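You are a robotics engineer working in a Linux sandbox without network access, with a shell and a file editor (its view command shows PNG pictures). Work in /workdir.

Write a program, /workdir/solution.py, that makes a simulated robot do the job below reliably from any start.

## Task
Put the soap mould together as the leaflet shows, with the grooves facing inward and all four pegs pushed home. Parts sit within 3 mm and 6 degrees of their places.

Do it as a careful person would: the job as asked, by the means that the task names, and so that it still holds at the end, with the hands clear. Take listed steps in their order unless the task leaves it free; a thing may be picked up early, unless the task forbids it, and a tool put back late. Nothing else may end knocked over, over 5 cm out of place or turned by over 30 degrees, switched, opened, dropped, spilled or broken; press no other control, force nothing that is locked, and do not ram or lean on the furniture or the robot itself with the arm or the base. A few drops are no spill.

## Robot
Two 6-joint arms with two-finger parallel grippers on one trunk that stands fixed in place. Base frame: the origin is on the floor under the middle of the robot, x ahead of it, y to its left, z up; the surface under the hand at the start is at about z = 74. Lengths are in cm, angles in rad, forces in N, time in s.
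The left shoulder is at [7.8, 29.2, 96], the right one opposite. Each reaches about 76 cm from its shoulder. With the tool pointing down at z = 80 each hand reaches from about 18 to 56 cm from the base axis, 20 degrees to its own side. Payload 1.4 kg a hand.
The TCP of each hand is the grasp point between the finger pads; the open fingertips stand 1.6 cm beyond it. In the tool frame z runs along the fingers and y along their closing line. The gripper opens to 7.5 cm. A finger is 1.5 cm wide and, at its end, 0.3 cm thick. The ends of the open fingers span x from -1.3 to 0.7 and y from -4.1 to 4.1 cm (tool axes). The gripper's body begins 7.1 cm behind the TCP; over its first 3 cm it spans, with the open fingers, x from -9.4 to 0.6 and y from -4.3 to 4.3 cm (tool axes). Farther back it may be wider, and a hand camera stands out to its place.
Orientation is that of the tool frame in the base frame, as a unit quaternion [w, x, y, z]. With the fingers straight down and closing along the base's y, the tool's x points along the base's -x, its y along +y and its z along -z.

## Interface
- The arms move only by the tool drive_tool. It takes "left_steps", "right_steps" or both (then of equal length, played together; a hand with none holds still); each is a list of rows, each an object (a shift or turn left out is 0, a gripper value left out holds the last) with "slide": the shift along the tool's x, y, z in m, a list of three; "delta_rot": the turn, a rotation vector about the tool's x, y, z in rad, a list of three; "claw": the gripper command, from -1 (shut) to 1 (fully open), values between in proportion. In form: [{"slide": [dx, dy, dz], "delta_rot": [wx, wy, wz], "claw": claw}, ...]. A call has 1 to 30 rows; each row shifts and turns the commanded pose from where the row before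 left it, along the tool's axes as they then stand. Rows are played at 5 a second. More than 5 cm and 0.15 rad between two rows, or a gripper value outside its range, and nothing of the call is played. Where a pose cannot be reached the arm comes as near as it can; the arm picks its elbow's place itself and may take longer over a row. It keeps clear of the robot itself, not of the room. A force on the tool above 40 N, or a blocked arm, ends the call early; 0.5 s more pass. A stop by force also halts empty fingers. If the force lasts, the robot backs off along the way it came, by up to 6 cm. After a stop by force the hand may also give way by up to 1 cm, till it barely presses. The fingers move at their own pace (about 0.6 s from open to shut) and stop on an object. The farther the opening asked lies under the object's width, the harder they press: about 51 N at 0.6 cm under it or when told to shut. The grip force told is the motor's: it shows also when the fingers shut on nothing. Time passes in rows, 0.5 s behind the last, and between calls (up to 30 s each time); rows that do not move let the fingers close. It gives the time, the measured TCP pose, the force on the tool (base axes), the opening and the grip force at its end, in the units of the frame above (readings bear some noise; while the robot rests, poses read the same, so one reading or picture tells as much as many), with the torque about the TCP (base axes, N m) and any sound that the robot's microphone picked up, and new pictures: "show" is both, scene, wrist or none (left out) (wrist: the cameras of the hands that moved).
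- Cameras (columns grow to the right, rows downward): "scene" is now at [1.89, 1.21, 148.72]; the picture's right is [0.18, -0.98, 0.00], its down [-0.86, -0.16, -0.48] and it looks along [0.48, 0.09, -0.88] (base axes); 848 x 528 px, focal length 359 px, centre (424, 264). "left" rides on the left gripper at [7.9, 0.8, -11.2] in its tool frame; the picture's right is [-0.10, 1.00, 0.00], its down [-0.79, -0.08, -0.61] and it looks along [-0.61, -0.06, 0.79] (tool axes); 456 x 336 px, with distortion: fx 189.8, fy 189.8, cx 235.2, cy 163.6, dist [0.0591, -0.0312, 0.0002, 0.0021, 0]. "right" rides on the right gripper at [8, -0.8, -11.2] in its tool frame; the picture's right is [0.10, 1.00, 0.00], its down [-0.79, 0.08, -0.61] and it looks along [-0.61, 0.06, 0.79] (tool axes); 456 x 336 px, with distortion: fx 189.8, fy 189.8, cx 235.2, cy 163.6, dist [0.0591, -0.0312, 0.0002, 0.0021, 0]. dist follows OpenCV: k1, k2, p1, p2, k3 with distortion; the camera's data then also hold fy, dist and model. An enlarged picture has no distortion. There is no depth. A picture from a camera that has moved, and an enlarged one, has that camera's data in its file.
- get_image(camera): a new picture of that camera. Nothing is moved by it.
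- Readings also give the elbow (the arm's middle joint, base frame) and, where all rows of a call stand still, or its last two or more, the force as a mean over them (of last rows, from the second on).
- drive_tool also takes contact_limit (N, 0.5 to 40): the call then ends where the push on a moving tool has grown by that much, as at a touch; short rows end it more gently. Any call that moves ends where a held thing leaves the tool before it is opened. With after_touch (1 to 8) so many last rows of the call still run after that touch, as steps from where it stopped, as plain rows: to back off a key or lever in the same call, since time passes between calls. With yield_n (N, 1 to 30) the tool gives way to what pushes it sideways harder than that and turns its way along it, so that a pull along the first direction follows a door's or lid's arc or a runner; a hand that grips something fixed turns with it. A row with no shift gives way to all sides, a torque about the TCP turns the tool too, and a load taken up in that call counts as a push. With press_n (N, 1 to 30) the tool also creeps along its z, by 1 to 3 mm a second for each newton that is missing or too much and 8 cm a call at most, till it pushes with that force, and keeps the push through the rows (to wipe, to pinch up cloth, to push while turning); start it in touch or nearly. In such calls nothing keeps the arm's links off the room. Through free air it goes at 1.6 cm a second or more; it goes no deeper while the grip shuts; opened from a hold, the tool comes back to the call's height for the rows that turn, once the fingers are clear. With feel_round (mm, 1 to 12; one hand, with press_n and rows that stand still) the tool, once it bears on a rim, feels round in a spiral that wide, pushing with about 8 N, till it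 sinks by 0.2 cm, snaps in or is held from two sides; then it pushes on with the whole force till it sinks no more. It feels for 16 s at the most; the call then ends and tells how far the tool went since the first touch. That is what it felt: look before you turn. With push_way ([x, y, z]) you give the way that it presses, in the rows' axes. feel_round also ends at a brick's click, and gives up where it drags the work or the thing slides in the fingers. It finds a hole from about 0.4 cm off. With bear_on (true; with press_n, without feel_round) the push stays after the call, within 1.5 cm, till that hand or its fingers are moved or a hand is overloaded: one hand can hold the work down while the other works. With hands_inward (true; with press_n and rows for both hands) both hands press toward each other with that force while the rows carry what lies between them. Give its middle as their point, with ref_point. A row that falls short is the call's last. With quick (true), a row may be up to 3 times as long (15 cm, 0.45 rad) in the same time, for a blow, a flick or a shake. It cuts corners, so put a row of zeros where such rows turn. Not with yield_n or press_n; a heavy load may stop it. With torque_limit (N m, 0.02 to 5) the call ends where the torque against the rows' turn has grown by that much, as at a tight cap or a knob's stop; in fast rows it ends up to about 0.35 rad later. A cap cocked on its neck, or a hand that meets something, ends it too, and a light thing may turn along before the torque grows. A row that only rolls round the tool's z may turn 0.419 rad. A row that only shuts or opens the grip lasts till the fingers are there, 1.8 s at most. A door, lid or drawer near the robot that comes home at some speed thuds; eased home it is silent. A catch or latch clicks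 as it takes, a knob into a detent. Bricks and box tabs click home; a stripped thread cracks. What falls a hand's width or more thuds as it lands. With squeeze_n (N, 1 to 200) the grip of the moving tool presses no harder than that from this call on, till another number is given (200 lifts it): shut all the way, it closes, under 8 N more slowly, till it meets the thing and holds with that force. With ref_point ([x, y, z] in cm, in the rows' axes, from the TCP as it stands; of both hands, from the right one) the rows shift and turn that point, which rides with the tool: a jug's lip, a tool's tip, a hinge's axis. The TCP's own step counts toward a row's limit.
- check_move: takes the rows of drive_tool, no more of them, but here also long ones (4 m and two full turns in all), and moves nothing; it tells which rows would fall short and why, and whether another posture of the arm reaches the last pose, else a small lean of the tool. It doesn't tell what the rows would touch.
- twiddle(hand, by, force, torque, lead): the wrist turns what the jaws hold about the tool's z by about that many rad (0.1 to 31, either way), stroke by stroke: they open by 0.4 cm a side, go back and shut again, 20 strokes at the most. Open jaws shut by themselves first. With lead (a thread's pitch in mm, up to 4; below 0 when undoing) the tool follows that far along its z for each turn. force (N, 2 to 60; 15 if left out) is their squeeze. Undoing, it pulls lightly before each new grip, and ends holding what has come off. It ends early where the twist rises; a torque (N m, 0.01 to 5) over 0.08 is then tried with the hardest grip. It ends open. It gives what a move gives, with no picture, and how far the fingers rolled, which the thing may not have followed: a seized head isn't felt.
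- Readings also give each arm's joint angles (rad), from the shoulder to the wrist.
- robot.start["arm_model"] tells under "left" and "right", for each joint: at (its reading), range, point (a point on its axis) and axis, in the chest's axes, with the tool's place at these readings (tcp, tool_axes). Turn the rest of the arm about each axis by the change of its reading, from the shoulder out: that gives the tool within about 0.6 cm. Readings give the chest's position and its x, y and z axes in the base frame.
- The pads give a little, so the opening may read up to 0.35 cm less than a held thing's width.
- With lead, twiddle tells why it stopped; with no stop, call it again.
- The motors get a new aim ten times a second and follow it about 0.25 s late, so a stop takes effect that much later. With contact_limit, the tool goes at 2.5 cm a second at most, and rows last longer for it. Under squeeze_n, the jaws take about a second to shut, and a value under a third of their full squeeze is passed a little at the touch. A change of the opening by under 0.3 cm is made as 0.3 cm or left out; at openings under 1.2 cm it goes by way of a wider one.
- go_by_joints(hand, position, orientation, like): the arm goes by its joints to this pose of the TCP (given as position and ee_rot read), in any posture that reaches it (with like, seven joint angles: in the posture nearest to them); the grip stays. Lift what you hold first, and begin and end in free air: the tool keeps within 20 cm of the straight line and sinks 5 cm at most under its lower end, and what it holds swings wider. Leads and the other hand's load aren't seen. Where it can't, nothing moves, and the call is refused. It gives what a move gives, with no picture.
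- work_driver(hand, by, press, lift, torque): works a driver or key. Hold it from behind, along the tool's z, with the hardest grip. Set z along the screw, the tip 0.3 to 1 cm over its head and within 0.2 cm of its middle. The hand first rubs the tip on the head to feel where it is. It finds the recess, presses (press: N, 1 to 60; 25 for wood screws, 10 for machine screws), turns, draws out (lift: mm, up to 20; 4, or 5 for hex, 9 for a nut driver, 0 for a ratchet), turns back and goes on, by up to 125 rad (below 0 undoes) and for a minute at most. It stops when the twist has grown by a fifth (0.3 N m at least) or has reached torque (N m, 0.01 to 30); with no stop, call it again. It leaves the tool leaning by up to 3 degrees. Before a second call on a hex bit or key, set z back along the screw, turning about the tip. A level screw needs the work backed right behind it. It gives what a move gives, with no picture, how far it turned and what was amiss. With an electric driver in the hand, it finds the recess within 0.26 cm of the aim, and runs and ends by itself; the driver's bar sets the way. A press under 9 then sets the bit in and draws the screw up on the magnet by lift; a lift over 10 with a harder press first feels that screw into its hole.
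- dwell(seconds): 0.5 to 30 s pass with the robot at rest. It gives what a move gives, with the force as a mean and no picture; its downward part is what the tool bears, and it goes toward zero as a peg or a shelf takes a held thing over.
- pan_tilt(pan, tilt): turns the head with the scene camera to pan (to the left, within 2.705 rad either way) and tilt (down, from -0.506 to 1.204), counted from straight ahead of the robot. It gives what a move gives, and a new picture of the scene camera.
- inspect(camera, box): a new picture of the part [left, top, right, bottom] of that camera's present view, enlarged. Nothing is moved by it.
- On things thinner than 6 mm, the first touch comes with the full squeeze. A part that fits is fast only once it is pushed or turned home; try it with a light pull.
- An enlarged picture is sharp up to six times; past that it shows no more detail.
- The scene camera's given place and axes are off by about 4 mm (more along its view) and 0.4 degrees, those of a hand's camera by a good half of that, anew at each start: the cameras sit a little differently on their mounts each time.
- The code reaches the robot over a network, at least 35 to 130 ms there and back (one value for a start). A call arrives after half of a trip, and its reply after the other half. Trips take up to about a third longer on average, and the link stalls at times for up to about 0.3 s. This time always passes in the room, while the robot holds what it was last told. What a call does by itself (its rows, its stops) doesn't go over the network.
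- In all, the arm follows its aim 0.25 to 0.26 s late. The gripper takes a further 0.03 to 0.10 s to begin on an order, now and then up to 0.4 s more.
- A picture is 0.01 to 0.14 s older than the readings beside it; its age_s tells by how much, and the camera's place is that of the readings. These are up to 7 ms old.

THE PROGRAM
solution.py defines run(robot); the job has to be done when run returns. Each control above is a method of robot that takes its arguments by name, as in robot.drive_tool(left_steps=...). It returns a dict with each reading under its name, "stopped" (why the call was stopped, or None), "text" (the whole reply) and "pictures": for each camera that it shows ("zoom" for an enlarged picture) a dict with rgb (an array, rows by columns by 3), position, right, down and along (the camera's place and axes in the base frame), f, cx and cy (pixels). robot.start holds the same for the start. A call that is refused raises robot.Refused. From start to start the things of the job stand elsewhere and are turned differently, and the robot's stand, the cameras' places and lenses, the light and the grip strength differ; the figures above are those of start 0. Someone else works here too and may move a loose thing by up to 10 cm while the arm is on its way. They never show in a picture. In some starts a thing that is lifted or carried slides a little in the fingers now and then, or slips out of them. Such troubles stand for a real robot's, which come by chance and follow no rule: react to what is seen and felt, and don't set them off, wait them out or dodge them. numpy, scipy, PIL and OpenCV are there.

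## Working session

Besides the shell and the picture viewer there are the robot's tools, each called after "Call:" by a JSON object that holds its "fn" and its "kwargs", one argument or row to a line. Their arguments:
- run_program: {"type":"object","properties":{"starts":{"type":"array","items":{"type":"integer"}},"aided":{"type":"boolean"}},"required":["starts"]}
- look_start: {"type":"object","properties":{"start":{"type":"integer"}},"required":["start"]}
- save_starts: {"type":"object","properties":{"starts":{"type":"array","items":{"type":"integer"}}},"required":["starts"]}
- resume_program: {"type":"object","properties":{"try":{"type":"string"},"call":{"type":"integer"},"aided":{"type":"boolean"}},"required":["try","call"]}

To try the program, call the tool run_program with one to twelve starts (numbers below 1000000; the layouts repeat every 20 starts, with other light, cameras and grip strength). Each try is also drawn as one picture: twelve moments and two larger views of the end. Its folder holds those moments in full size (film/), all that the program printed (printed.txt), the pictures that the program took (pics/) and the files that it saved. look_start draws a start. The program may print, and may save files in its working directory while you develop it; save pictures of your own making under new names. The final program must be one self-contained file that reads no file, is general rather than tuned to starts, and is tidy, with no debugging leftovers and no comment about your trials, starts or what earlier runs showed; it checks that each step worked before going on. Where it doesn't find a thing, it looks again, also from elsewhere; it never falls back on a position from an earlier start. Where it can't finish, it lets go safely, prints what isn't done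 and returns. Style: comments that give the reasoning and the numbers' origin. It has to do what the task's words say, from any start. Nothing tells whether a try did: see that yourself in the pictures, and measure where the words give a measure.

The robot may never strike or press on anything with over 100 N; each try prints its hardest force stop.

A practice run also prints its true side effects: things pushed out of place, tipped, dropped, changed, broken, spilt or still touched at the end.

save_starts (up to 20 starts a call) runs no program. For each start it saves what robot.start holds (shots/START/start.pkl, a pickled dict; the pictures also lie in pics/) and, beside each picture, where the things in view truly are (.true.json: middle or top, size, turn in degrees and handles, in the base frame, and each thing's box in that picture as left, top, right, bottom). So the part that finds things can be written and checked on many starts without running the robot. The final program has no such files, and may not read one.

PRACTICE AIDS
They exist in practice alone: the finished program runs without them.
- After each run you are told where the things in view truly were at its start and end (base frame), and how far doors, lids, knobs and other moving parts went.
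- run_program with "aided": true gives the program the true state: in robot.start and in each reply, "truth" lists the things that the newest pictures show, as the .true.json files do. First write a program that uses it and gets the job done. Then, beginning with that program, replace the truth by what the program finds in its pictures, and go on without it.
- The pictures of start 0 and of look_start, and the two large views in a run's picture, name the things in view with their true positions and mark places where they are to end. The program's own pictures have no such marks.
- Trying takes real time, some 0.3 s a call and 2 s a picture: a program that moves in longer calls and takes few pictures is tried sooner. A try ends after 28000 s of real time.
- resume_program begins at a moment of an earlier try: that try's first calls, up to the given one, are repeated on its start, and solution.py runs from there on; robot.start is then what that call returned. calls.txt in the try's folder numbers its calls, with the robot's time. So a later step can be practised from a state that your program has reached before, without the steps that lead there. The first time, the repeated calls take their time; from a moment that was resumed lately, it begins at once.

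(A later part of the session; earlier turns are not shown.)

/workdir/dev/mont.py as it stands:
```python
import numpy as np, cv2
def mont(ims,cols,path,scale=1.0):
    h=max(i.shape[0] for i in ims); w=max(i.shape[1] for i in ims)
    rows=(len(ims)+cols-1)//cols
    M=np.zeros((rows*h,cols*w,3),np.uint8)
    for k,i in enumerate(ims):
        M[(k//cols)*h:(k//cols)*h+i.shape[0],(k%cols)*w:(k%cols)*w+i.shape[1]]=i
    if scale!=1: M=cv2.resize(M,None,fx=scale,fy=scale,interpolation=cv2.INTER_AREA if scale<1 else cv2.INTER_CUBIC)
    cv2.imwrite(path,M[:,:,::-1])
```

```bash
cd /workdir && cat src/a_geom.py src/b_shape.py
```

```text
import itertools

import cv2
import numpy as np
from scipy.spatial import ConvexHull
from scipy.spatial.transform import Rotation

# ---------------------------------------------------------------------------
# Poses. A pose is a 4x4 matrix, lengths are in cm, angles in rad.
# ---------------------------------------------------------------------------

DEG = np.pi / 180
UP = np.array([0.0, 0.0, 1.0])


def rot_x(a):
    c, s = np.cos(a), np.sin(a)
    return np.array([[1, 0, 0], [0, c, -s], [0, s, c]])


def rot_y(a):
    c, s = np.cos(a), np.sin(a)
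    return np.array([[c, 0, s], [0, 1, 0], [-s, 0, c]])


def rot_z(a):
    c, s = np.cos(a), np.sin(a)
    return np.array([[c, -s, 0], [s, c, 0], [0, 0, 1]])


def rot_exp(v):
    return cv2.Rodrigues(np.asarray(v, float).reshape(3, 1))[0]


def rot_log(R):
    return Rotation.from_matrix(R).as_rotvec()


def pose(p=(0, 0, 0), R=None):
    T = np.eye(4)
    T[:3, 3] = p
    if R is not None:
        T[:3, :3] = R
    return T


def inv(T):
    return pose(-T[:3, :3].T @ T[:3, 3], T[:3, :3].T)


def apply(T, points):
    return np.asarray(points, float) @ T[:3, :3].T + T[:3, 3]


def shifted(T, d):
    """T moved by d along the room's axes."""
    return pose(T[:3, 3] + d, T[:3, :3])


def nudged(T, step):
    """T shifted by step[:3] and turned by step[3:] about its own origin, in the room's axes."""
    return pose(T[:3, 3] + step[:3], rot_exp(step[3:]) @ T[:3, :3])


def step_between(A, B):
    """The step with nudged(A, step) == B."""
    return np.r_[B[:3, 3] - A[:3, 3], rot_log(B[:3, :3] @ A[:3, :3].T)]


def apart(A, B):
    """Distance and angle between two poses."""
    step = step_between(A, B)
    return np.linalg.norm(step[:3]), np.linalg.norm(step[3:])


def yaw_of(T):
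    return np.arctan2(T[1, 0], T[0, 0])


def tilt_of(T):
    return np.arccos(np.clip(T[2, 2], -1, 1))


def wrap(a):
    return (a + np.pi) % (2 * np.pi) - np.pi


def unit(v):
    v = np.asarray(v, float)
    return v / np.maximum(np.linalg.norm(v, axis=-1, keepdims=True), 1e-12)


# ---------------------------------------------------------------------------
# Arm kinematics. The link lengths are those of the robot's arm_model. Joints
# here are (heading, shoulder, elbow, wrist pitch, wrist side, roll), counted
# the same way for both arms.
# ---------------------------------------------------------------------------

ARM_ROOT = {"left": np.array([6.0, 30.0, 96.0]), "right": np.array([6.0, -30.0, 96.0])}
SHOULDER_OUT, UPPER_ARM, WRIST_LINK = 2.0, 26.4, 7.4
FOREARM, FOREARM_BEND = np.hypot(24.5, 6.0), np.arctan2(6.0, 24.5)
WRIST_TO_TCP = np.array([4.4, 0.0, 16.63])
JOINT_LOW = np.array([-2.583, -1.535, FOREARM_BEND, -1.535, -1.535, -2.059])
JOINT_HIGH = np.array([2.583, 2.059, 3.054, 1.535, 1.535, 2.059])


def arm_frames(side, q):
    """Frames of the upper arm, forearm, wrist link and TCP."""
    heading = rot_z(q[0])
    upper = pose(ARM_ROOT[side] + heading[:, 0] * SHOULDER_OUT, heading @ rot_y(q[1]))
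    fore = upper @ pose([0, 0, UPPER_ARM], rot_y(q[2] - FOREARM_BEND))
    wrist = fore @ pose([0, 0, FOREARM], rot_y(q[3] + FOREARM_BEND))
    tool = wrist @ pose([0, 0, WRIST_LINK], rot_x(q[4]) @ rot_z(q[5])) @ pose(WRIST_TO_TCP)
    return upper, fore, wrist, tool


def tool_pose(side, q):
    return arm_frames(side, q)[3]


def joints_for(side, T):
    """Elbow-up joint angles for a TCP pose, or None where it is beyond the arm's length."""
    w = T[:3, 3] - T[:3, :3] @ WRIST_TO_TCP - ARM_ROOT[side]
    heading = np.arctan2(w[1], w[0])
    R = rot_z(-heading) @ T[:3, :3]
    aside = -np.arcsin(np.clip(R[1, 2], -1, 1))
    pitch = np.arctan2(R[0, 2], R[2, 2]) % (2 * np.pi)
    roll = np.arctan2(R[1, 0], R[1, 1])
    out = np.hypot(w[0], w[1]) - SHOULDER_OUT - WRIST_LINK * np.sin(pitch)
    up = w[2] - WRIST_LINK * np.cos(pitch)
    c = (out**2 + up**2 - UPPER_ARM**2 - FOREARM**2) / (2 * UPPER_ARM * FOREARM)
    if abs(c) > 1:
        return None
    bend = np.arccos(c)
    shoulder = np.arctan2(out, up) - np.arctan2(FOREARM * np.sin(bend), UPPER_ARM + FOREARM * c)
    elbow = bend + FOREARM_BEND
    return np.array([heading, shoulder, elbow, pitch - shoulder - elbow, aside, roll])


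def joint_margin(q):
    """How far the nearest joint is from its end; the straight elbow counts as an end."""
    if q is None:
        return -1.0
    room = np.minimum(q - JOINT_LOW, JOINT_HIGH - q)
    room[2] = min(0.5 * (q[2] - JOINT_LOW[2]) - 0.1, JOINT_HIGH[2] - q[2])
    return room.min()
# ---------------------------------------------------------------------------
# Shapes: convex pieces (for lines of sight and clearance) and sharp edges
# (for matching with pictures).
# ---------------------------------------------------------------------------

UNKNOWN, TABLE, RED_WOOD, PALE_WOOD, BROWN_WOOD, DARK_WOOD, WHITE, RACK_WOOD, ROBOT, HOLE = range(10)


def box(x0, x1, y0, y1, z0, z1):
    return np.sort([[x0, y0, z0], [x1, y1, z1]], axis=0).astype(float)


def corners(b):
    return np.array(list(itertools.product(*b.T)))


def ring(x, y, z, r, n=12):
    a = np.arange(n) * 2 * np.pi / n
    return np.c_[x + r * np.cos(a), y + r * np.sin(a), np.full(n, z)]


class Shape:
    def __init__(self, material):
        self.material = material
        self.hulls, self.edges, self.rims, self.rounds, self.recesses = [], [], [], [], []

    def blocks(self, solid, cuts=(), shaded=True):
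        """Add boxes with boxes cut out of them. Cuts lie in the shade unless told otherwise."""
        every = np.array(list(solid) + list(cuts))
        grid = [np.unique(every[:, :, k].round(4)) for k in range(3)]
        mid = np.stack(np.meshgrid(*[(g[1:] + g[:-1]) / 2 for g in grid], indexing="ij"), -1)

        def within(boxes):
            return sum((((mid > b[0]) & (mid < b[1])).all(-1) for b in boxes), np.zeros(mid.shape[:3])) > 0

        full = within(solid) & ~within(cuts)
        for axis in range(3):
            # A grid line is an edge where one or three of the four cells round it are filled.
            b, c = [k for k in range(3) if k != axis]
            cells = np.pad(full.transpose(b, c, axis), 1).astype(int)
            sharp = (cells[1:, 1:] + cells[:-1, 1:] + cells[1:, :-1] + cells[:-1, :-1]) % 2
            change = np.diff(sharp, axis=2)
            for (i, j, first), (_, _, last) in zip(np.argwhere(change > 0), np.argwhere(change < 0)):
                ends = np.zeros((2, 3))
                ends[:, b], ends[:, c], ends[:, axis] = grid[b][i], grid[c][j], grid[axis][[first, last]]
                self.edges.append(ends)
        todo = full.copy()
        while todo.any():
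            low = np.argwhere(todo)[0]
            high = low + 1
            for axis in (2, 0, 1):
                grow = np.eye(3, dtype=int)[axis]
                while high[axis] < full.shape[axis] and full[tuple(map(slice, low, high + grow))].all():
                    high = high + grow
            todo[tuple(map(slice, low, high))] = False
            self.hulls.append(corners(np.array([[g[i] for g, i in zip(grid, end)] for end in (low, high)])))
        if shaded:
            self.recesses += list(cuts)
        return self

    def hull(self, points):
        self.hulls.append(np.asarray(points, float))
        return self

    def loop(self, points, into=None):
        (self.edges if into is None else into).extend(np.stack([points, np.roll(points, -1, 0)], 1))
        return self

    def turned(self, x, y, profile, creases=()):
        """Add an upright turned piece from (z, radius) pairs; creases lists the pairs that show as circles."""
        for (z0, r0), (z1, r1) in zip(profile, profile[1:]):
            if z1 > z0:
                self.hull(np.vstack([ring(x, y, z0, r0 * 1.01), ring(x, y, z1, r1 * 1.01)]))
                self.rounds.append((x, y, z0, z1, r0, r1))
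        for k in creases:
            self.loop(ring(x, y, profile[k][0], profile[k][1] * 1.03))
        return self

    def bore(self, x, y, z, r):
        """Add the rim of a round hole in an upper face."""
        return self.loop(ring(x, y, z, r * 1.03), self.rims)

    def done(self):
        planes = [np.unique(ConvexHull(h).equations.round(4), axis=0) for h in self.hulls]
        most = max(map(len, planes))
        self.planes = np.array([np.vstack([p] + [p[:1]] * (most - len(p))) for p in planes], np.float32)
        self.vertices = np.vstack(self.hulls)
        self.bounds = np.array([self.vertices.min(0), self.vertices.max(0)])
        # Long edges are cut up, so that the part in view can be picked out, and are sampled more thinly.
        pieces, sparse = [], []
        for a, b in self.edges:
            n = int(np.linalg.norm(b - a) / 1.5) + 1
            stops = np.linspace(a, b, n + 1)
            pieces += list(np.stack([stops[:-1], stops[1:]], 1))
            sparse += [n > 4] * n
        self.segments = np.array(pieces + self.rims).reshape(-1, 2, 3)
        self.sparse = np.array(sparse + [False] * len(self.rims), bool)
        self.is_rim = np.arange(len(self.segments)) >= len(pieces)
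        return self

    def outline(self, eye):
        """All edges, with the contour lines of the turned pieces as seen from eye."""
        lines = []
        for x, y, z0, z1, r0, r1 in self.rounds:
            to_eye = eye[:2] - [x, y]
            slope = (r1 - r0) / (z1 - z0)
            c = (r0 + slope * (eye[2] - z0)) / max(np.hypot(*to_eye), 1e-6)
            if abs(c) < 0.9:
                for a in np.arctan2(to_eye[1], to_eye[0]) + np.array([-1, 1]) * np.arccos(c):
                    lines.append([[x + r * np.cos(a), y + r * np.sin(a), z] for z, r in ((z0, r0), (z1, r1))])
        no = np.zeros(len(lines), bool)
        return np.vstack([self.segments, np.reshape(lines, (-1, 2, 3))]), np.r_[self.sparse, no], np.r_[self.is_rim, no]

    def cast(self, eye, rays):
        """Distance along each unit ray to this shape (inf for a miss) and the normal there."""
        reach, normal = np.full(len(rays), np.inf), np.zeros((len(rays), 3))
        with np.errstate(divide="ignore", invalid="ignore"):
            t = (self.bounds[:, None] - eye) / rays
            near = np.flatnonzero(np.maximum(t.min(0).max(1), 0) <= t.max(0).min(1))
            if not len(near):
                return reach, normal
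            n = self.planes[..., :3].transpose(1, 0, 2)
            slope = n @ rays[near].T.astype(np.float32)
            t = (-(n @ eye + self.planes[..., 3].T))[..., None].astype(np.float32) / slope
        entering = np.where(slope < 0, t, -np.inf)
        enter, leave = entering.max(0), np.where(slope >= 0, t, np.inf).min(0)
        enter[~((enter < leave) & (enter > 0))] = np.inf
        piece, each = enter.argmin(0), np.arange(len(near))
        reach[near] = enter[piece, each]
        normal[near] = self.planes[piece, entering[:, piece, each].argmax(0), :3]
        return reach, normal

    def gap(self, points):
        """Distance of points from the shape, on the low side near corners; negative inside."""
        if not len(points):
            return np.zeros(0)
        planes = self.planes.transpose(1, 0, 2)
        return (planes[..., :3] @ points.T.astype(np.float32) + planes[..., 3:]).max(0).min(0)

    def in_recess(self, points):
        inside = np.zeros(len(points), bool)
        for b in self.recesses:
            inside |= ((points > b[0] - 0.01) & (points < b[1] + 0.01)).all(1)
        return inside


class Node:
    """A frame that rides on a parent: a part, a hand, a camera or a link of an arm."""

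    def __init__(self, name, local, shape=None, parent=None):
        self.name, self.local, self.shape, self.parent = name, local, shape, parent

    @property
    def pose(self):
        return self.local if self.parent is None else self.parent.pose @ self.local

    @pose.setter
    def pose(self, T):
        self.local = T if self.parent is None else inv(self.parent.pose) @ T

    def ride_on(self, parent):
        T = self.pose
        self.parent = parent
        self.pose = T

    def chain(self):
        return [self] + ([] if self.parent is None else self.parent.chain())
```

```bash
cd /workdir && cat src/c_parts.py src/d_fit.py; cat dev/lib.py dev/viz.py dev/base0.py
```

```text
# ---------------------------------------------------------------------------
# The parts. Each has x along its length, grooves facing +y and its origin in
# the middle of its underside. The sizes were measured by fitting these models
# to enlarged pictures.
# ---------------------------------------------------------------------------

BASE_TOP, POCKET_DEPTH = 1.8, 0.6
END_X, SIDE_Y = 12.92, 8.1             # middles of the mounted end and side boards
LONG_Y, SHORT_X = (-2.555, 2.555), (-7.368, -2.456, 2.456, 7.368)
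PEG_Y, DOWEL_Y = 9.32, 5.1
TENON_TOP = 4.08                       # above the end board's underside
RACK_FLOOR, BLOCK_FLOOR, BLOCK_TOP = 0.6, 0.5, 2.75
SHORT_SLOTS, LONG_SLOTS = (-5.55, -1.85, 1.85, 5.55), (-2.1, 2.1)
BOTH = (-1, 1)


def end_board():
    shape = Shape(PALE_WOOD).blocks(
        [box(-7.41, 7.41, -0.9, 0.9, 0, 5.58), box(-10.59, 10.59, -0.9, 0.9, 2.1, TENON_TOP)],
        [box(x - 0.325, x + 0.325, 0.5, 1, -1, 6) for x in LONG_Y])
    for s in BOTH:
        root = corners(box(s * 10.59, s * 10.59, -0.9, 0.9, 2.1, TENON_TOP))[[0, 1, 3, 2]]
        tip = corners(box(s * 11, s * 11, -0.68, 0.68, 2.31, 3.87))[[0, 1, 3, 2]]
        shape.hull(np.vstack([root, tip])).loop(tip).edges.extend(np.stack([root, tip], 1))
        shape.bore(s * PEG_Y, 0, TENON_TOP, 0.5)
        shape.turned(s * DOWEL_Y, 0, [(5.58, 0.42), (6.6, 0.42), (7.2, 0.25)], [2])
    return shape.done()


def rack(length, slots):
    width = slots[-1] + 1.58
    return Shape(RACK_WOOD).blocks([box(-length / 2, length / 2, -width, width, 0, 1.95)],
                                   [box(-9, 9, y - 0.37, y + 0.37, RACK_FLOOR, 3) for y in slots]).done()


def peg_block():
    shape = Shape(RACK_WOOD).blocks([box(-1.8, 1.8, -7, 7, 0, BLOCK_TOP)])
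    for y in SHORT_SLOTS:
        shape.bore(0, y, BLOCK_TOP, 0.55)
    return shape.done()


SHAPES = {
    "base": Shape(RED_WOOD).blocks(
        [box(-16.5, 16.5, -11.5, 11.5, 0, BASE_TOP)],
        [box(s * END_X - 0.96, s * END_X + 0.96, -7.49, 7.49, BASE_TOP - POCKET_DEPTH, 2) for s in BOTH]).done(),
    "end board": end_board(),
    "side board": Shape(BROWN_WOOD).blocks(
        [box(-15.5, 15.5, -0.7, 0.7, 0, 5)],
        [box(x - 0.325, x + 0.325, 0.3, 1, -1, 6) for x in SHORT_X]
        + [box(s * END_X - 0.99, s * END_X + 0.99, -1, 1, 1.42, 3.6) for s in BOTH]).done(),
    "peg": Shape(DARK_WOOD).turned(
        0, 0, [(0, 0.425), (5.6, 0.425), (5.6, 0.8), (7.19, 0.8), (7.4, 0.6)], [2, 3, 4]).done(),
    "long divider": Shape(WHITE).blocks(
        [box(-12.3, 12.3, -0.25, 0.25, 0, 5)], [box(x - 0.35, x + 0.35, -1, 1, 2.43, 6) for x in SHORT_X], False).done(),
    "short divider": Shape(WHITE).blocks(
        [box(-7.7, 7.7, -0.25, 0.25, 0, 5)], [box(x - 0.35, x + 0.35, -1, 1, -1, 2.57) for x in LONG_Y], False).done(),
    "batten": Shape(DARK_WOOD).blocks([box(-14.5, 14.5, -1, 1, 0, 1.3)])
    .bore(-END_X, 0, 1.3, 0.49).bore(END_X, 0, 1.3, 0.49).done(),
    "long rack": rack(14, LONG_SLOTS),
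    "short rack": rack(10, SHORT_SLOTS),
    "peg block": peg_block(),
}


# ---------------------------------------------------------------------------
# The robot's own shape, read off pictures of it: good to a millimetre at the
# fingertips and to about a centimetre up the arm.
# ---------------------------------------------------------------------------

FINGERTIP = 1.6
FINGER_SECTIONS = (   # z, back edge in x, thickness
    (FINGERTIP, -0.55, 0.3), (-1.1, -2.9, 0.8), (-4.3, -6.3, 2.1), (-5.4, -9.4, 2.5), (-7.2, -9.4, 2.5))
FINGER_FRONT = 0.65


def finger(side):
    """One finger, with its pad in the plane y = 0 and its back toward side * y."""
    shape = Shape(ROBOT)
    cuts = [corners(box(back, FINGER_FRONT, 0, side * thick, z, z)) for z, back, thick in FINGER_SECTIONS]
    for a, b in zip(cuts, cuts[1:]):
        shape.hull(np.vstack([a, b]))
    return shape.done()


def link(*boxes):
    shape = Shape(ROBOT)
    for b in boxes:
        shape.hull(corners(b))
    return shape


FINGERS = {side: finger(side) for side in BOTH}
PALM = link(box(-9.4, 0.7, -4.3, 4.3, -9.2, -6.3), box(7, 9.9, -2.1, 2.1, -13.2, -10.2),
            box(-2, 8, -1.5, 1.5, -12.7, -11.4), box(-9.4, -6, -2, 2, -11.5, -9)
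            ).hull(np.vstack([ring(-4.4, 0, -9, 3.1, 8), ring(-4.4, 0, -17, 3.1, 8)])).done()
WRIST = link(box(-4, 4, -4.2, 4.2, -3.8, 10.5), box(-9.5, -4, -3.4, 3.4, 2, 11)).done()
FOREARM_LINK = link(box(-4.5, 4.5, -3.8, 3.8, 4, FOREARM), box(-6, 5, -5.5, 5.5, -4.5, 7)).done()
UPPER_LINK = link(box(-4, 4, -5, 5, -4, UPPER_ARM)).done()
# ---------------------------------------------------------------------------
# Measuring poses: the edges of the models are laid over pictures and the
# frames in doubt are moved until they match.
# ---------------------------------------------------------------------------

# Each material's colour on a level face relative to the table top, as (brightness, red over green,
# yellow over blue) in log units, and the spread of these. Measured in pictures from all three cameras.
TINTS = np.array([
    [0.00, 0.00, 0.00],     # unknown
    [-0.25, 0.02, 0.02],    # table, which is shaded next to the parts
    [-0.34, 0.49, 0.45],    # base
    [0.05, 0.32, 0.37],     # end boards
    [-0.32, 0.40, 0.47],    # side boards
    [-0.52, 0.38, 0.32],    # pegs and battens
    [0.32, 0.15, 0.05],     # dividers
    [-0.30, 0.27, 0.31],    # racks
    [-1.00, 0.13, -0.05],   # grippers
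    [-0.90, 0.33, 0.35],    # holes
])
TINT_SPREAD = np.array([
    [9.0, 9.0, 9.0], [0.5, 0.07, 0.09], [0.3, 0.09, 0.13], [0.3, 0.09, 0.13], [0.35, 0.09, 0.14],
    [0.3, 0.10, 0.13], [0.35, 0.07, 0.09], [0.4, 0.09, 0.13], [0.3, 0.07, 0.08], [0.7, 0.3, 0.3]])
WALL_SHADE, RECESS_SHADE = -0.48, -0.38   # the light comes from above
TABLE_Z = 74.0


def tint_of(rgb):
    r, g, b = np.moveaxis(np.log(np.asarray(rgb, np.float32) + 12), -1, 0)
    return np.stack([(r + g + b) / 3, r - g, (r + g) / 2 - b], -1)


def table_tint(rgb):
    """Tint of the green table top in a picture, or None if too little of it shows."""
    tint = tint_of(cv2.blur(rgb, (3, 3))[::4, ::4]).reshape(-1, 3)
    green = tint[(tint[:, 1] < -0.07) & (tint[:, 1] > -0.35) & (abs(tint[:, 1] * 0.4 + tint[:, 2] + 0.06) < 0.16)]
    if len(green) < 0.04 * len(tint):
        return None
    return np.median(green[green[:, 0] >= np.percentile(green[:, 0], 30)], axis=0)


class View:
    """A picture without distortion and the frame of the camera that took it."""

    def __init__(self, picture, camera, table):
        self.camera, self.table, self.rgb = camera, table, picture["rgb"]
        self.f = picture["f"]
        self.centre = np.array([picture["cx"], picture["cy"]]) - 0.5
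        self.size = np.array(self.rgb.shape[1::-1])
        self.smooth = cv2.GaussianBlur(self.rgb.astype(np.float32), (0, 0), 0.6)

    def pixels(self, points):
        """Pixels and depths of points in the room."""
        local = apply(inv(self.camera.pose), points)
        return local[..., :2] / np.maximum(local[..., 2:], 1e-3) * self.f + self.centre, local[..., 2]

    def rays(self, uv):
        return unit(np.c_[(uv - self.centre) / self.f, np.ones(len(uv))]) @ self.camera.pose[:3, :3].T

    def shows(self, uv, border=3):
        return ((uv > border) & (uv < self.size - 1 - border)).all(-1)

    def colours(self, uv):
        return cv2.remap(self.smooth, uv.astype(np.float32), None, cv2.INTER_LINEAR, borderMode=cv2.BORDER_REPLICATE)


def look_along(eye, rays, things):
    """What the rays from eye meet: distance, material and how much it lies in the shade."""
    with np.errstate(divide="ignore"):
        reach = np.where(rays[:, 2] < 0, (TABLE_Z - eye[2]) / rays[:, 2], np.inf)
    material = np.where(reach < 150, TABLE, UNKNOWN)
    normal, shade = np.tile(UP, (len(rays), 1)), np.zeros(len(rays))
    for thing in things:
        T = thing.pose
        own_eye, own_rays = apply(inv(T), eye), rays @ T[:3, :3]
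        t, n = thing.shape.cast(own_eye, own_rays)
        hit = np.flatnonzero(t < reach)
        reach[hit], normal[hit], material[hit] = t[hit], n[hit] @ T[:3, :3].T, thing.shape.material
        shade[hit] = RECESS_SHADE * thing.shape.in_recess(own_eye + own_rays[hit] * t[hit, None])
    return reach, material, normal, shade + WALL_SHADE * (1 - np.clip(normal[:, 2], 0, 1))


class Marks:
    """Points on the visible model edges in one view, with the picture's edges found across each."""

    PEAKS = 4

    def __init__(self, view, parts, things, spacing):
        self.view, self.parts = view, parts
        eye = view.camera.pose[:3, 3]
        rows = [self._sample(part, k, eye, spacing) for k, part in enumerate(parts)]
        points, along, rim, owner = (np.concatenate(column) for column in zip(*rows))
        uv, depth = view.pixels(points)
        across = along[:, ::-1] * [1, -1]
        rays = view.rays(np.vstack([uv, uv - 1.8 * across, uv + 1.8 * across]))
        found = look_along(eye, rays, things)
        reach, material, normal, shade = (a.reshape(3, len(uv), *a.shape[1:]) for a in found)
        distance = np.linalg.norm(points - eye, axis=1)
        material[2, rim] = HOLE
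        differs = (material[1] != material[2]) | ((normal[1] * normal[2]).sum(1) < 0.9) | (shade[1] != shade[2])
        differs |= abs(reach[1] - reach[2]) > 1.5
        own = np.array([part.shape.material for part in parts])[owner]
        # The robot's model is rough, so edges that run beside it are left out.
        keep = (reach[0] > distance - 0.2) & differs & ((material != ROBOT).all(0) | (own == ROBOT))
        keep &= (reach[1:] > distance - 1.0).all(0)
        self.points, self.uv, self.depth, self.owner = points[keep], uv[keep], depth[keep], owner[keep]
        self.across, self.material, self.shade = across[keep], material[1:, keep], shade[1:, keep]

    def _sample(self, part, k, eye, spacing):
        T = part.pose
        segments, sparse, rim = part.shape.outline(apply(inv(T), eye))
        segments = apply(T, segments)
        uv, depth = self.view.pixels(segments)
        length = np.linalg.norm(uv[:, 1] - uv[:, 0], axis=1)
        good = (depth.min(1) > 2) & self.view.shows(uv, -20).any(1) & (length > 1.5)
        count = np.where(good, np.maximum(np.round(length / spacing / (1 + sparse)), 1), 0).astype(int)
        index = np.repeat(np.arange(len(count)), count)
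        share = (np.arange(len(index)) - (np.cumsum(count) - count)[index] + 0.5) / count[index]
        points = segments[index, 0] + share[:, None] * (segments[index, 1] - segments[index, 0])
        inside = self.view.shows(self.view.pixels(points)[0])
        index = index[inside]
        along = unit(uv[index, 1] - uv[index, 0])
        return points[inside], along, rim[index], np.full(len(index), k)

    def slopes(self, free):
        """Pixels across each edge per step of each free frame, in that frame's own axes."""
        view = self.view
        R = view.camera.pose[:3, :3]
        lean = ((self.uv - view.centre) * self.across).sum(1) / view.f
        pull = np.c_[self.across, -lean] @ R.T * (view.f / self.depth)[:, None]
        J = np.zeros((len(pull), 6 * len(free)))
        for k, node in enumerate(free):
            moves = np.array([node in part.chain() for part in self.parts], float)[self.owner]
            moves -= node in view.camera.chain()
            if moves.any():
                T = node.pose
                own = pull @ T[:3, :3] * moves[:, None]
                J[:, 6 * k:6 * k + 6] = np.c_[own, np.cross(apply(inv(T), self.points), own)]
        return J

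    def search(self, radius):
        """Find the best edges within radius pixels across each mark: offsets and how well they suit."""
        count = len(self.uv)
        if not count:
            self.offset = self.suits = np.zeros((0, self.PEAKS))
            return
        steps = np.arange(-radius - 3, radius + 4)
        line = self.uv[:, None] + steps[:, None] * self.across[:, None]
        along = self.across[:, None, ::-1] * [1, -1]
        colour = sum(self.view.colours(line + k * along) for k in (-1.2, 0, 1.2)) / 3
        change = np.linalg.norm(colour[:, 2:] - colour[:, :-2], axis=2)[:, 1:-1]
        before, here, after = change[:, :-2], change[:, 1:-1], change[:, 2:]
        tint = tint_of(colour) - self.view.table
        sides = tint[:, 1:-5], tint[:, 5:-1]
        contrast = here / (colour[:, 3:-3].mean(2) + 30)
        suits = contrast**2 / (contrast**2 + 0.09**2) * ((here > before) & (here >= after))
        for seen, material, shade in zip(sides, self.material, self.shade):
            expected = TINTS[material] + shade[:, None] * [1, 0, 0]
            off = (((seen - expected[:, None]) / TINT_SPREAD[material][:, None]) ** 2).sum(2)
            suits *= 0.08 + 0.92 * np.exp(-0.25 * off)
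        # Within one material only the shading tells the sides apart, and it tells which is darker.
        darker = np.sign(self.shade[0] - self.shade[1]) * (self.material[0] == self.material[1])
        darker = np.where(self.material[1] == HOLE, 1, darker)
        suits *= np.where(darker[:, None] * (sides[0][..., 0] - sides[1][..., 0]) < 0, 0.15, 1)
        suits *= self.view.shows(line[:, 3:-3], 2)
        best = np.argsort(-suits, axis=1)[:, :self.PEAKS]
        a, b, c, self.suits = (np.take_along_axis(v, best, 1) for v in (before, here, after, suits))
        self.offset = best - radius + np.clip(0.5 * (c - a) / np.maximum(2 * b - a - c, 1e-3), -0.5, 0.5)

    def support(self):
        """For each mark, how good an edge lies right under it (0 to 1)."""
        return (self.suits * np.exp(-0.5 * (self.offset / 1.0) ** 2)).max(1, initial=0)


def own_step(A, B):
    D = inv(A) @ B
    return np.r_[D[:3, 3], rot_log(D[:3, :3])]


class Fit:
    """Moves the frames in `doubt` until the parts' edges match the views.

    doubt maps each frame to its spread along and about its own axes. Afterwards the fit tells how
    well each part is borne out by the pictures and how firmly its pose is fixed.
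    """

    EDGE_PX = 0.7       # scatter of a found edge about its model
    SHARED = 6.0        # neighbouring marks share their errors, so they count for less than they number
    STRAY = 0.12        # weight of "no edge here" beside the edges found

    def __init__(self, views, parts, things, doubt, starts=1, rounds=3, spacing=6):
        self.views, self.parts, self.things, self.free = views, parts, things, list(doubt)
        self.prior = [node.local for node in self.free]
        self.spread = np.concatenate([np.broadcast_to(doubt[node], 6) for node in self.free])
        self.spacing, self.random = spacing, np.random.default_rng(0)
        for k in range(rounds):
            self._round(0.4**k if k < rounds - 1 else 0.0, starts if k < 2 and k < rounds - 1 else 1)
        self._mark(lambda J: 3)

    def _mark(self, radius_for):
        self.marks = [Marks(view, self.parts, self.things, self.spacing) for view in self.views]
        slopes = [marks.slopes(self.free) for marks in self.marks]
        for marks, J in zip(self.marks, slopes):
            marks.search(radius_for(J) if len(J) else 3)
        return np.vstack(slopes)

    def _round(self, width, starts):
        def blur(J):
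            return width * np.sqrt(J**2 @ self.spread**2)

        J = self._mark(lambda J: int(np.clip(2.2 * np.percentile(blur(J), 80) + 4, 4, 45)))
        offset = np.vstack([marks.offset for marks in self.marks]).astype(np.float32)
        suits = np.vstack([marks.suits for marks in self.marks]).astype(np.float32)
        drift = np.concatenate([own_step(T, node.local) for T, node in zip(self.prior, self.free)])
        stiffness = self.spread**-2.0
        steps = self.random.normal(size=(starts, len(drift))) * self.spread * width
        steps[0] = 0
        first = np.minimum(blur(J) * (0.7 if starts == 1 else 0.35), 10)
        for narrowing in (1, 0.75, 0.55, 0.4, 0.27, 0.17, 0.1, 0, 0):
            # Each mark is drawn softly to the edges near it; "near" narrows as the fit settles.
            scatter = (self.EDGE_PX**2 + (first * narrowing) ** 2).astype(np.float32)
            miss = offset - (steps @ J.T).astype(np.float32)[..., None]
            weight = suits * np.exp(miss**2 * (-0.5 / scatter[:, None]))
            total = weight.sum(2)
            scale = 1 / ((total + self.STRAY) * scatter * self.SHARED)
            normal = (J.T * (total * scale)[:, None]) @ J + np.diag(stiffness)
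            pull = ((weight * miss).sum(2) * scale) @ J - (steps + drift) * stiffness
            steps = steps + np.linalg.solve(normal, pull[..., None])[..., 0]
        merit = np.log(total + self.STRAY).sum(1) / self.SHARED - 0.5 * (steps + drift) ** 2 @ stiffness
        best = merit.argmax()
        self.covariance = np.linalg.inv(normal[best])
        for node, step in zip(self.free, steps[best].reshape(-1, 6)):
            node.local = node.local @ pose(step[:3], rot_exp(step[3:]))

    def support(self, part=None, view=None):
        """Mean support and number of the visible marks, of one part or all, in one view or all."""
        found = [marks.support()[slice(None) if part is None else marks.owner == self.parts.index(part)]
                 for marks in self.marks if view in (None, marks.view)]
        found = np.concatenate(found)
        return (found.mean() if len(found) else 0.0), len(found)

    def uncertainty(self, node):
        k = 6 * self.free.index(node)
        return np.sqrt(np.diag(self.covariance)[k:k + 6])
import sys,pickle,time,glob,os
sys.path.insert(0,'/workdir/dev')
from mont import mont
for _f in sorted(glob.glob('/workdir/src/[a-z]_*.py')):
    exec(compile(open(_f).read(),_f,'exec'),globals())
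exec(open('/workdir/dev/viz.py').read(),globals())
np.set_printoptions(precision=3,suppress=True,linewidth=170)
def draw(marks,scale=2):
    im=cv2.resize(marks.view.rgb,None,fx=scale,fy=scale,interpolation=cv2.INTER_CUBIC); s=marks.support()
    for uv,a,q in zip(marks.uv,marks.across,s):
        c=(uv+.5)*scale-.5; t=a[::-1]*[1,-1]*1.0*scale
        cv2.line(im,tuple(((c-t)*16).astype(int)),tuple(((c+t)*16).astype(int)),(0,255,0) if q>.3 else (255,255,0) if q>.1 else (255,0,255),1,cv2.LINE_AA,4)
    return im
def campose(p): 
    R=np.c_[p['right'],p['down'],p['along']]; u,_,v=np.linalg.svd(R); return pose(p['position'],u@v)
import sys; sys.path.insert(0,'/workdir/src')
from a_geom import *
import pickle
class Hand:
    def __init__(s,robot,side):
        s.robot=robot; s.side=side; s.update(robot.start); s.aim=s.T.copy()
    def update(s,r):
        q=r[s.side+'_ee_rot']; s.T=pose(r[s.side+'_position'],Rotation.from_quat([q[1],q[2],q[3],q[0]]).as_matrix()); s.r=r
        j=r[s.side+'_joint angles']; g=-1 if s.side=='left' else 1
        s.q=np.array([g*j[0],j[1],j[3],j[4],g*(j[5]-np.pi/2),g*j[6]])
    def play(s,poses,claw=None,**k):
        for i in range(0,len(poses),30):
            rows=[]
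            for T in poses[i:i+30]:
                D=inv(s.aim)@T; row={'slide':(D[:3,3]/100).tolist(),'delta_rot':rot_log(D[:3,:3]).tolist()}
                if claw is not None: row['claw']=claw
                rows.append(row); s.aim=T
            r=s.robot.drive_tool(**{s.side+'_steps':rows},**k); s.update(r)
            if r['stopped'] or 'out of reach' in r['text']:
                print('STOP',r['stopped'],[l for l in r['text'].split('\n') if 'reach' in l]); s.aim=s.T.copy(); return r
        return r
    def joints(s,q,**k):
        q0=joints_for(s.side,s.aim); n=1
        while True:
            P=[tool_pose(s.side,q0+(q-q0)*(i+1)/n) for i in range(n)]
            d=[apart(a,b) for a,b in zip([s.aim]+P,P)]
            if max(x[0] for x in d)<3.5 and max(x[1] for x in d)<0.13: break
            n+=1
        return s.play(P,**k)
    def go(s,T,**k):
        q=joints_for(s.side,T)
        if joint_margin(q)<0: print('unreach',q); return None
        return s.joints(q,**k)
    def line(s,T,v=2.0,**k):
        d,a=apart(s.aim,T); n=int(max(d/v,a/0.1))+1; st=step_between(s.aim,T); A=s.aim
        return s.play([nudged(A,st*(i+1)/n) for i in range(n)],**k)
    def park(s):
        g=1 if s.side=='left' else -1
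        q=np.array([s.q[0],0.1,1.7,1.3,0,0]); s.joints(q); q[0]=g*1.35; s.joints(q)
def zoom_at(robot,cam,pic,X,z):
    X=np.array(X,float)-pic['position']; d=X@pic['along']; u=pic['f']*(X@pic['right'])/d+pic['cx']; v=pic['f']*(X@pic['down'])/d+pic['cy']
    H,W=pic['rgb'].shape[:2]; w,h=W/z,H/z
    u=np.clip(u,w/2,W-w/2); v=np.clip(v,h/2,H-h/2)
    return robot.inspect(camera=cam,box=[int(u-w/2),int(v-h/2),int(u+w/2),int(v+h/2)])['pictures']['zoom']
def tool(p,head,pitch=0):
    # tool x heading `head`, pitch>0 leans the fingers toward -tool x
    return pose(p,rot_z(head)@rot_x(np.pi)@rot_y(-pitch))
```

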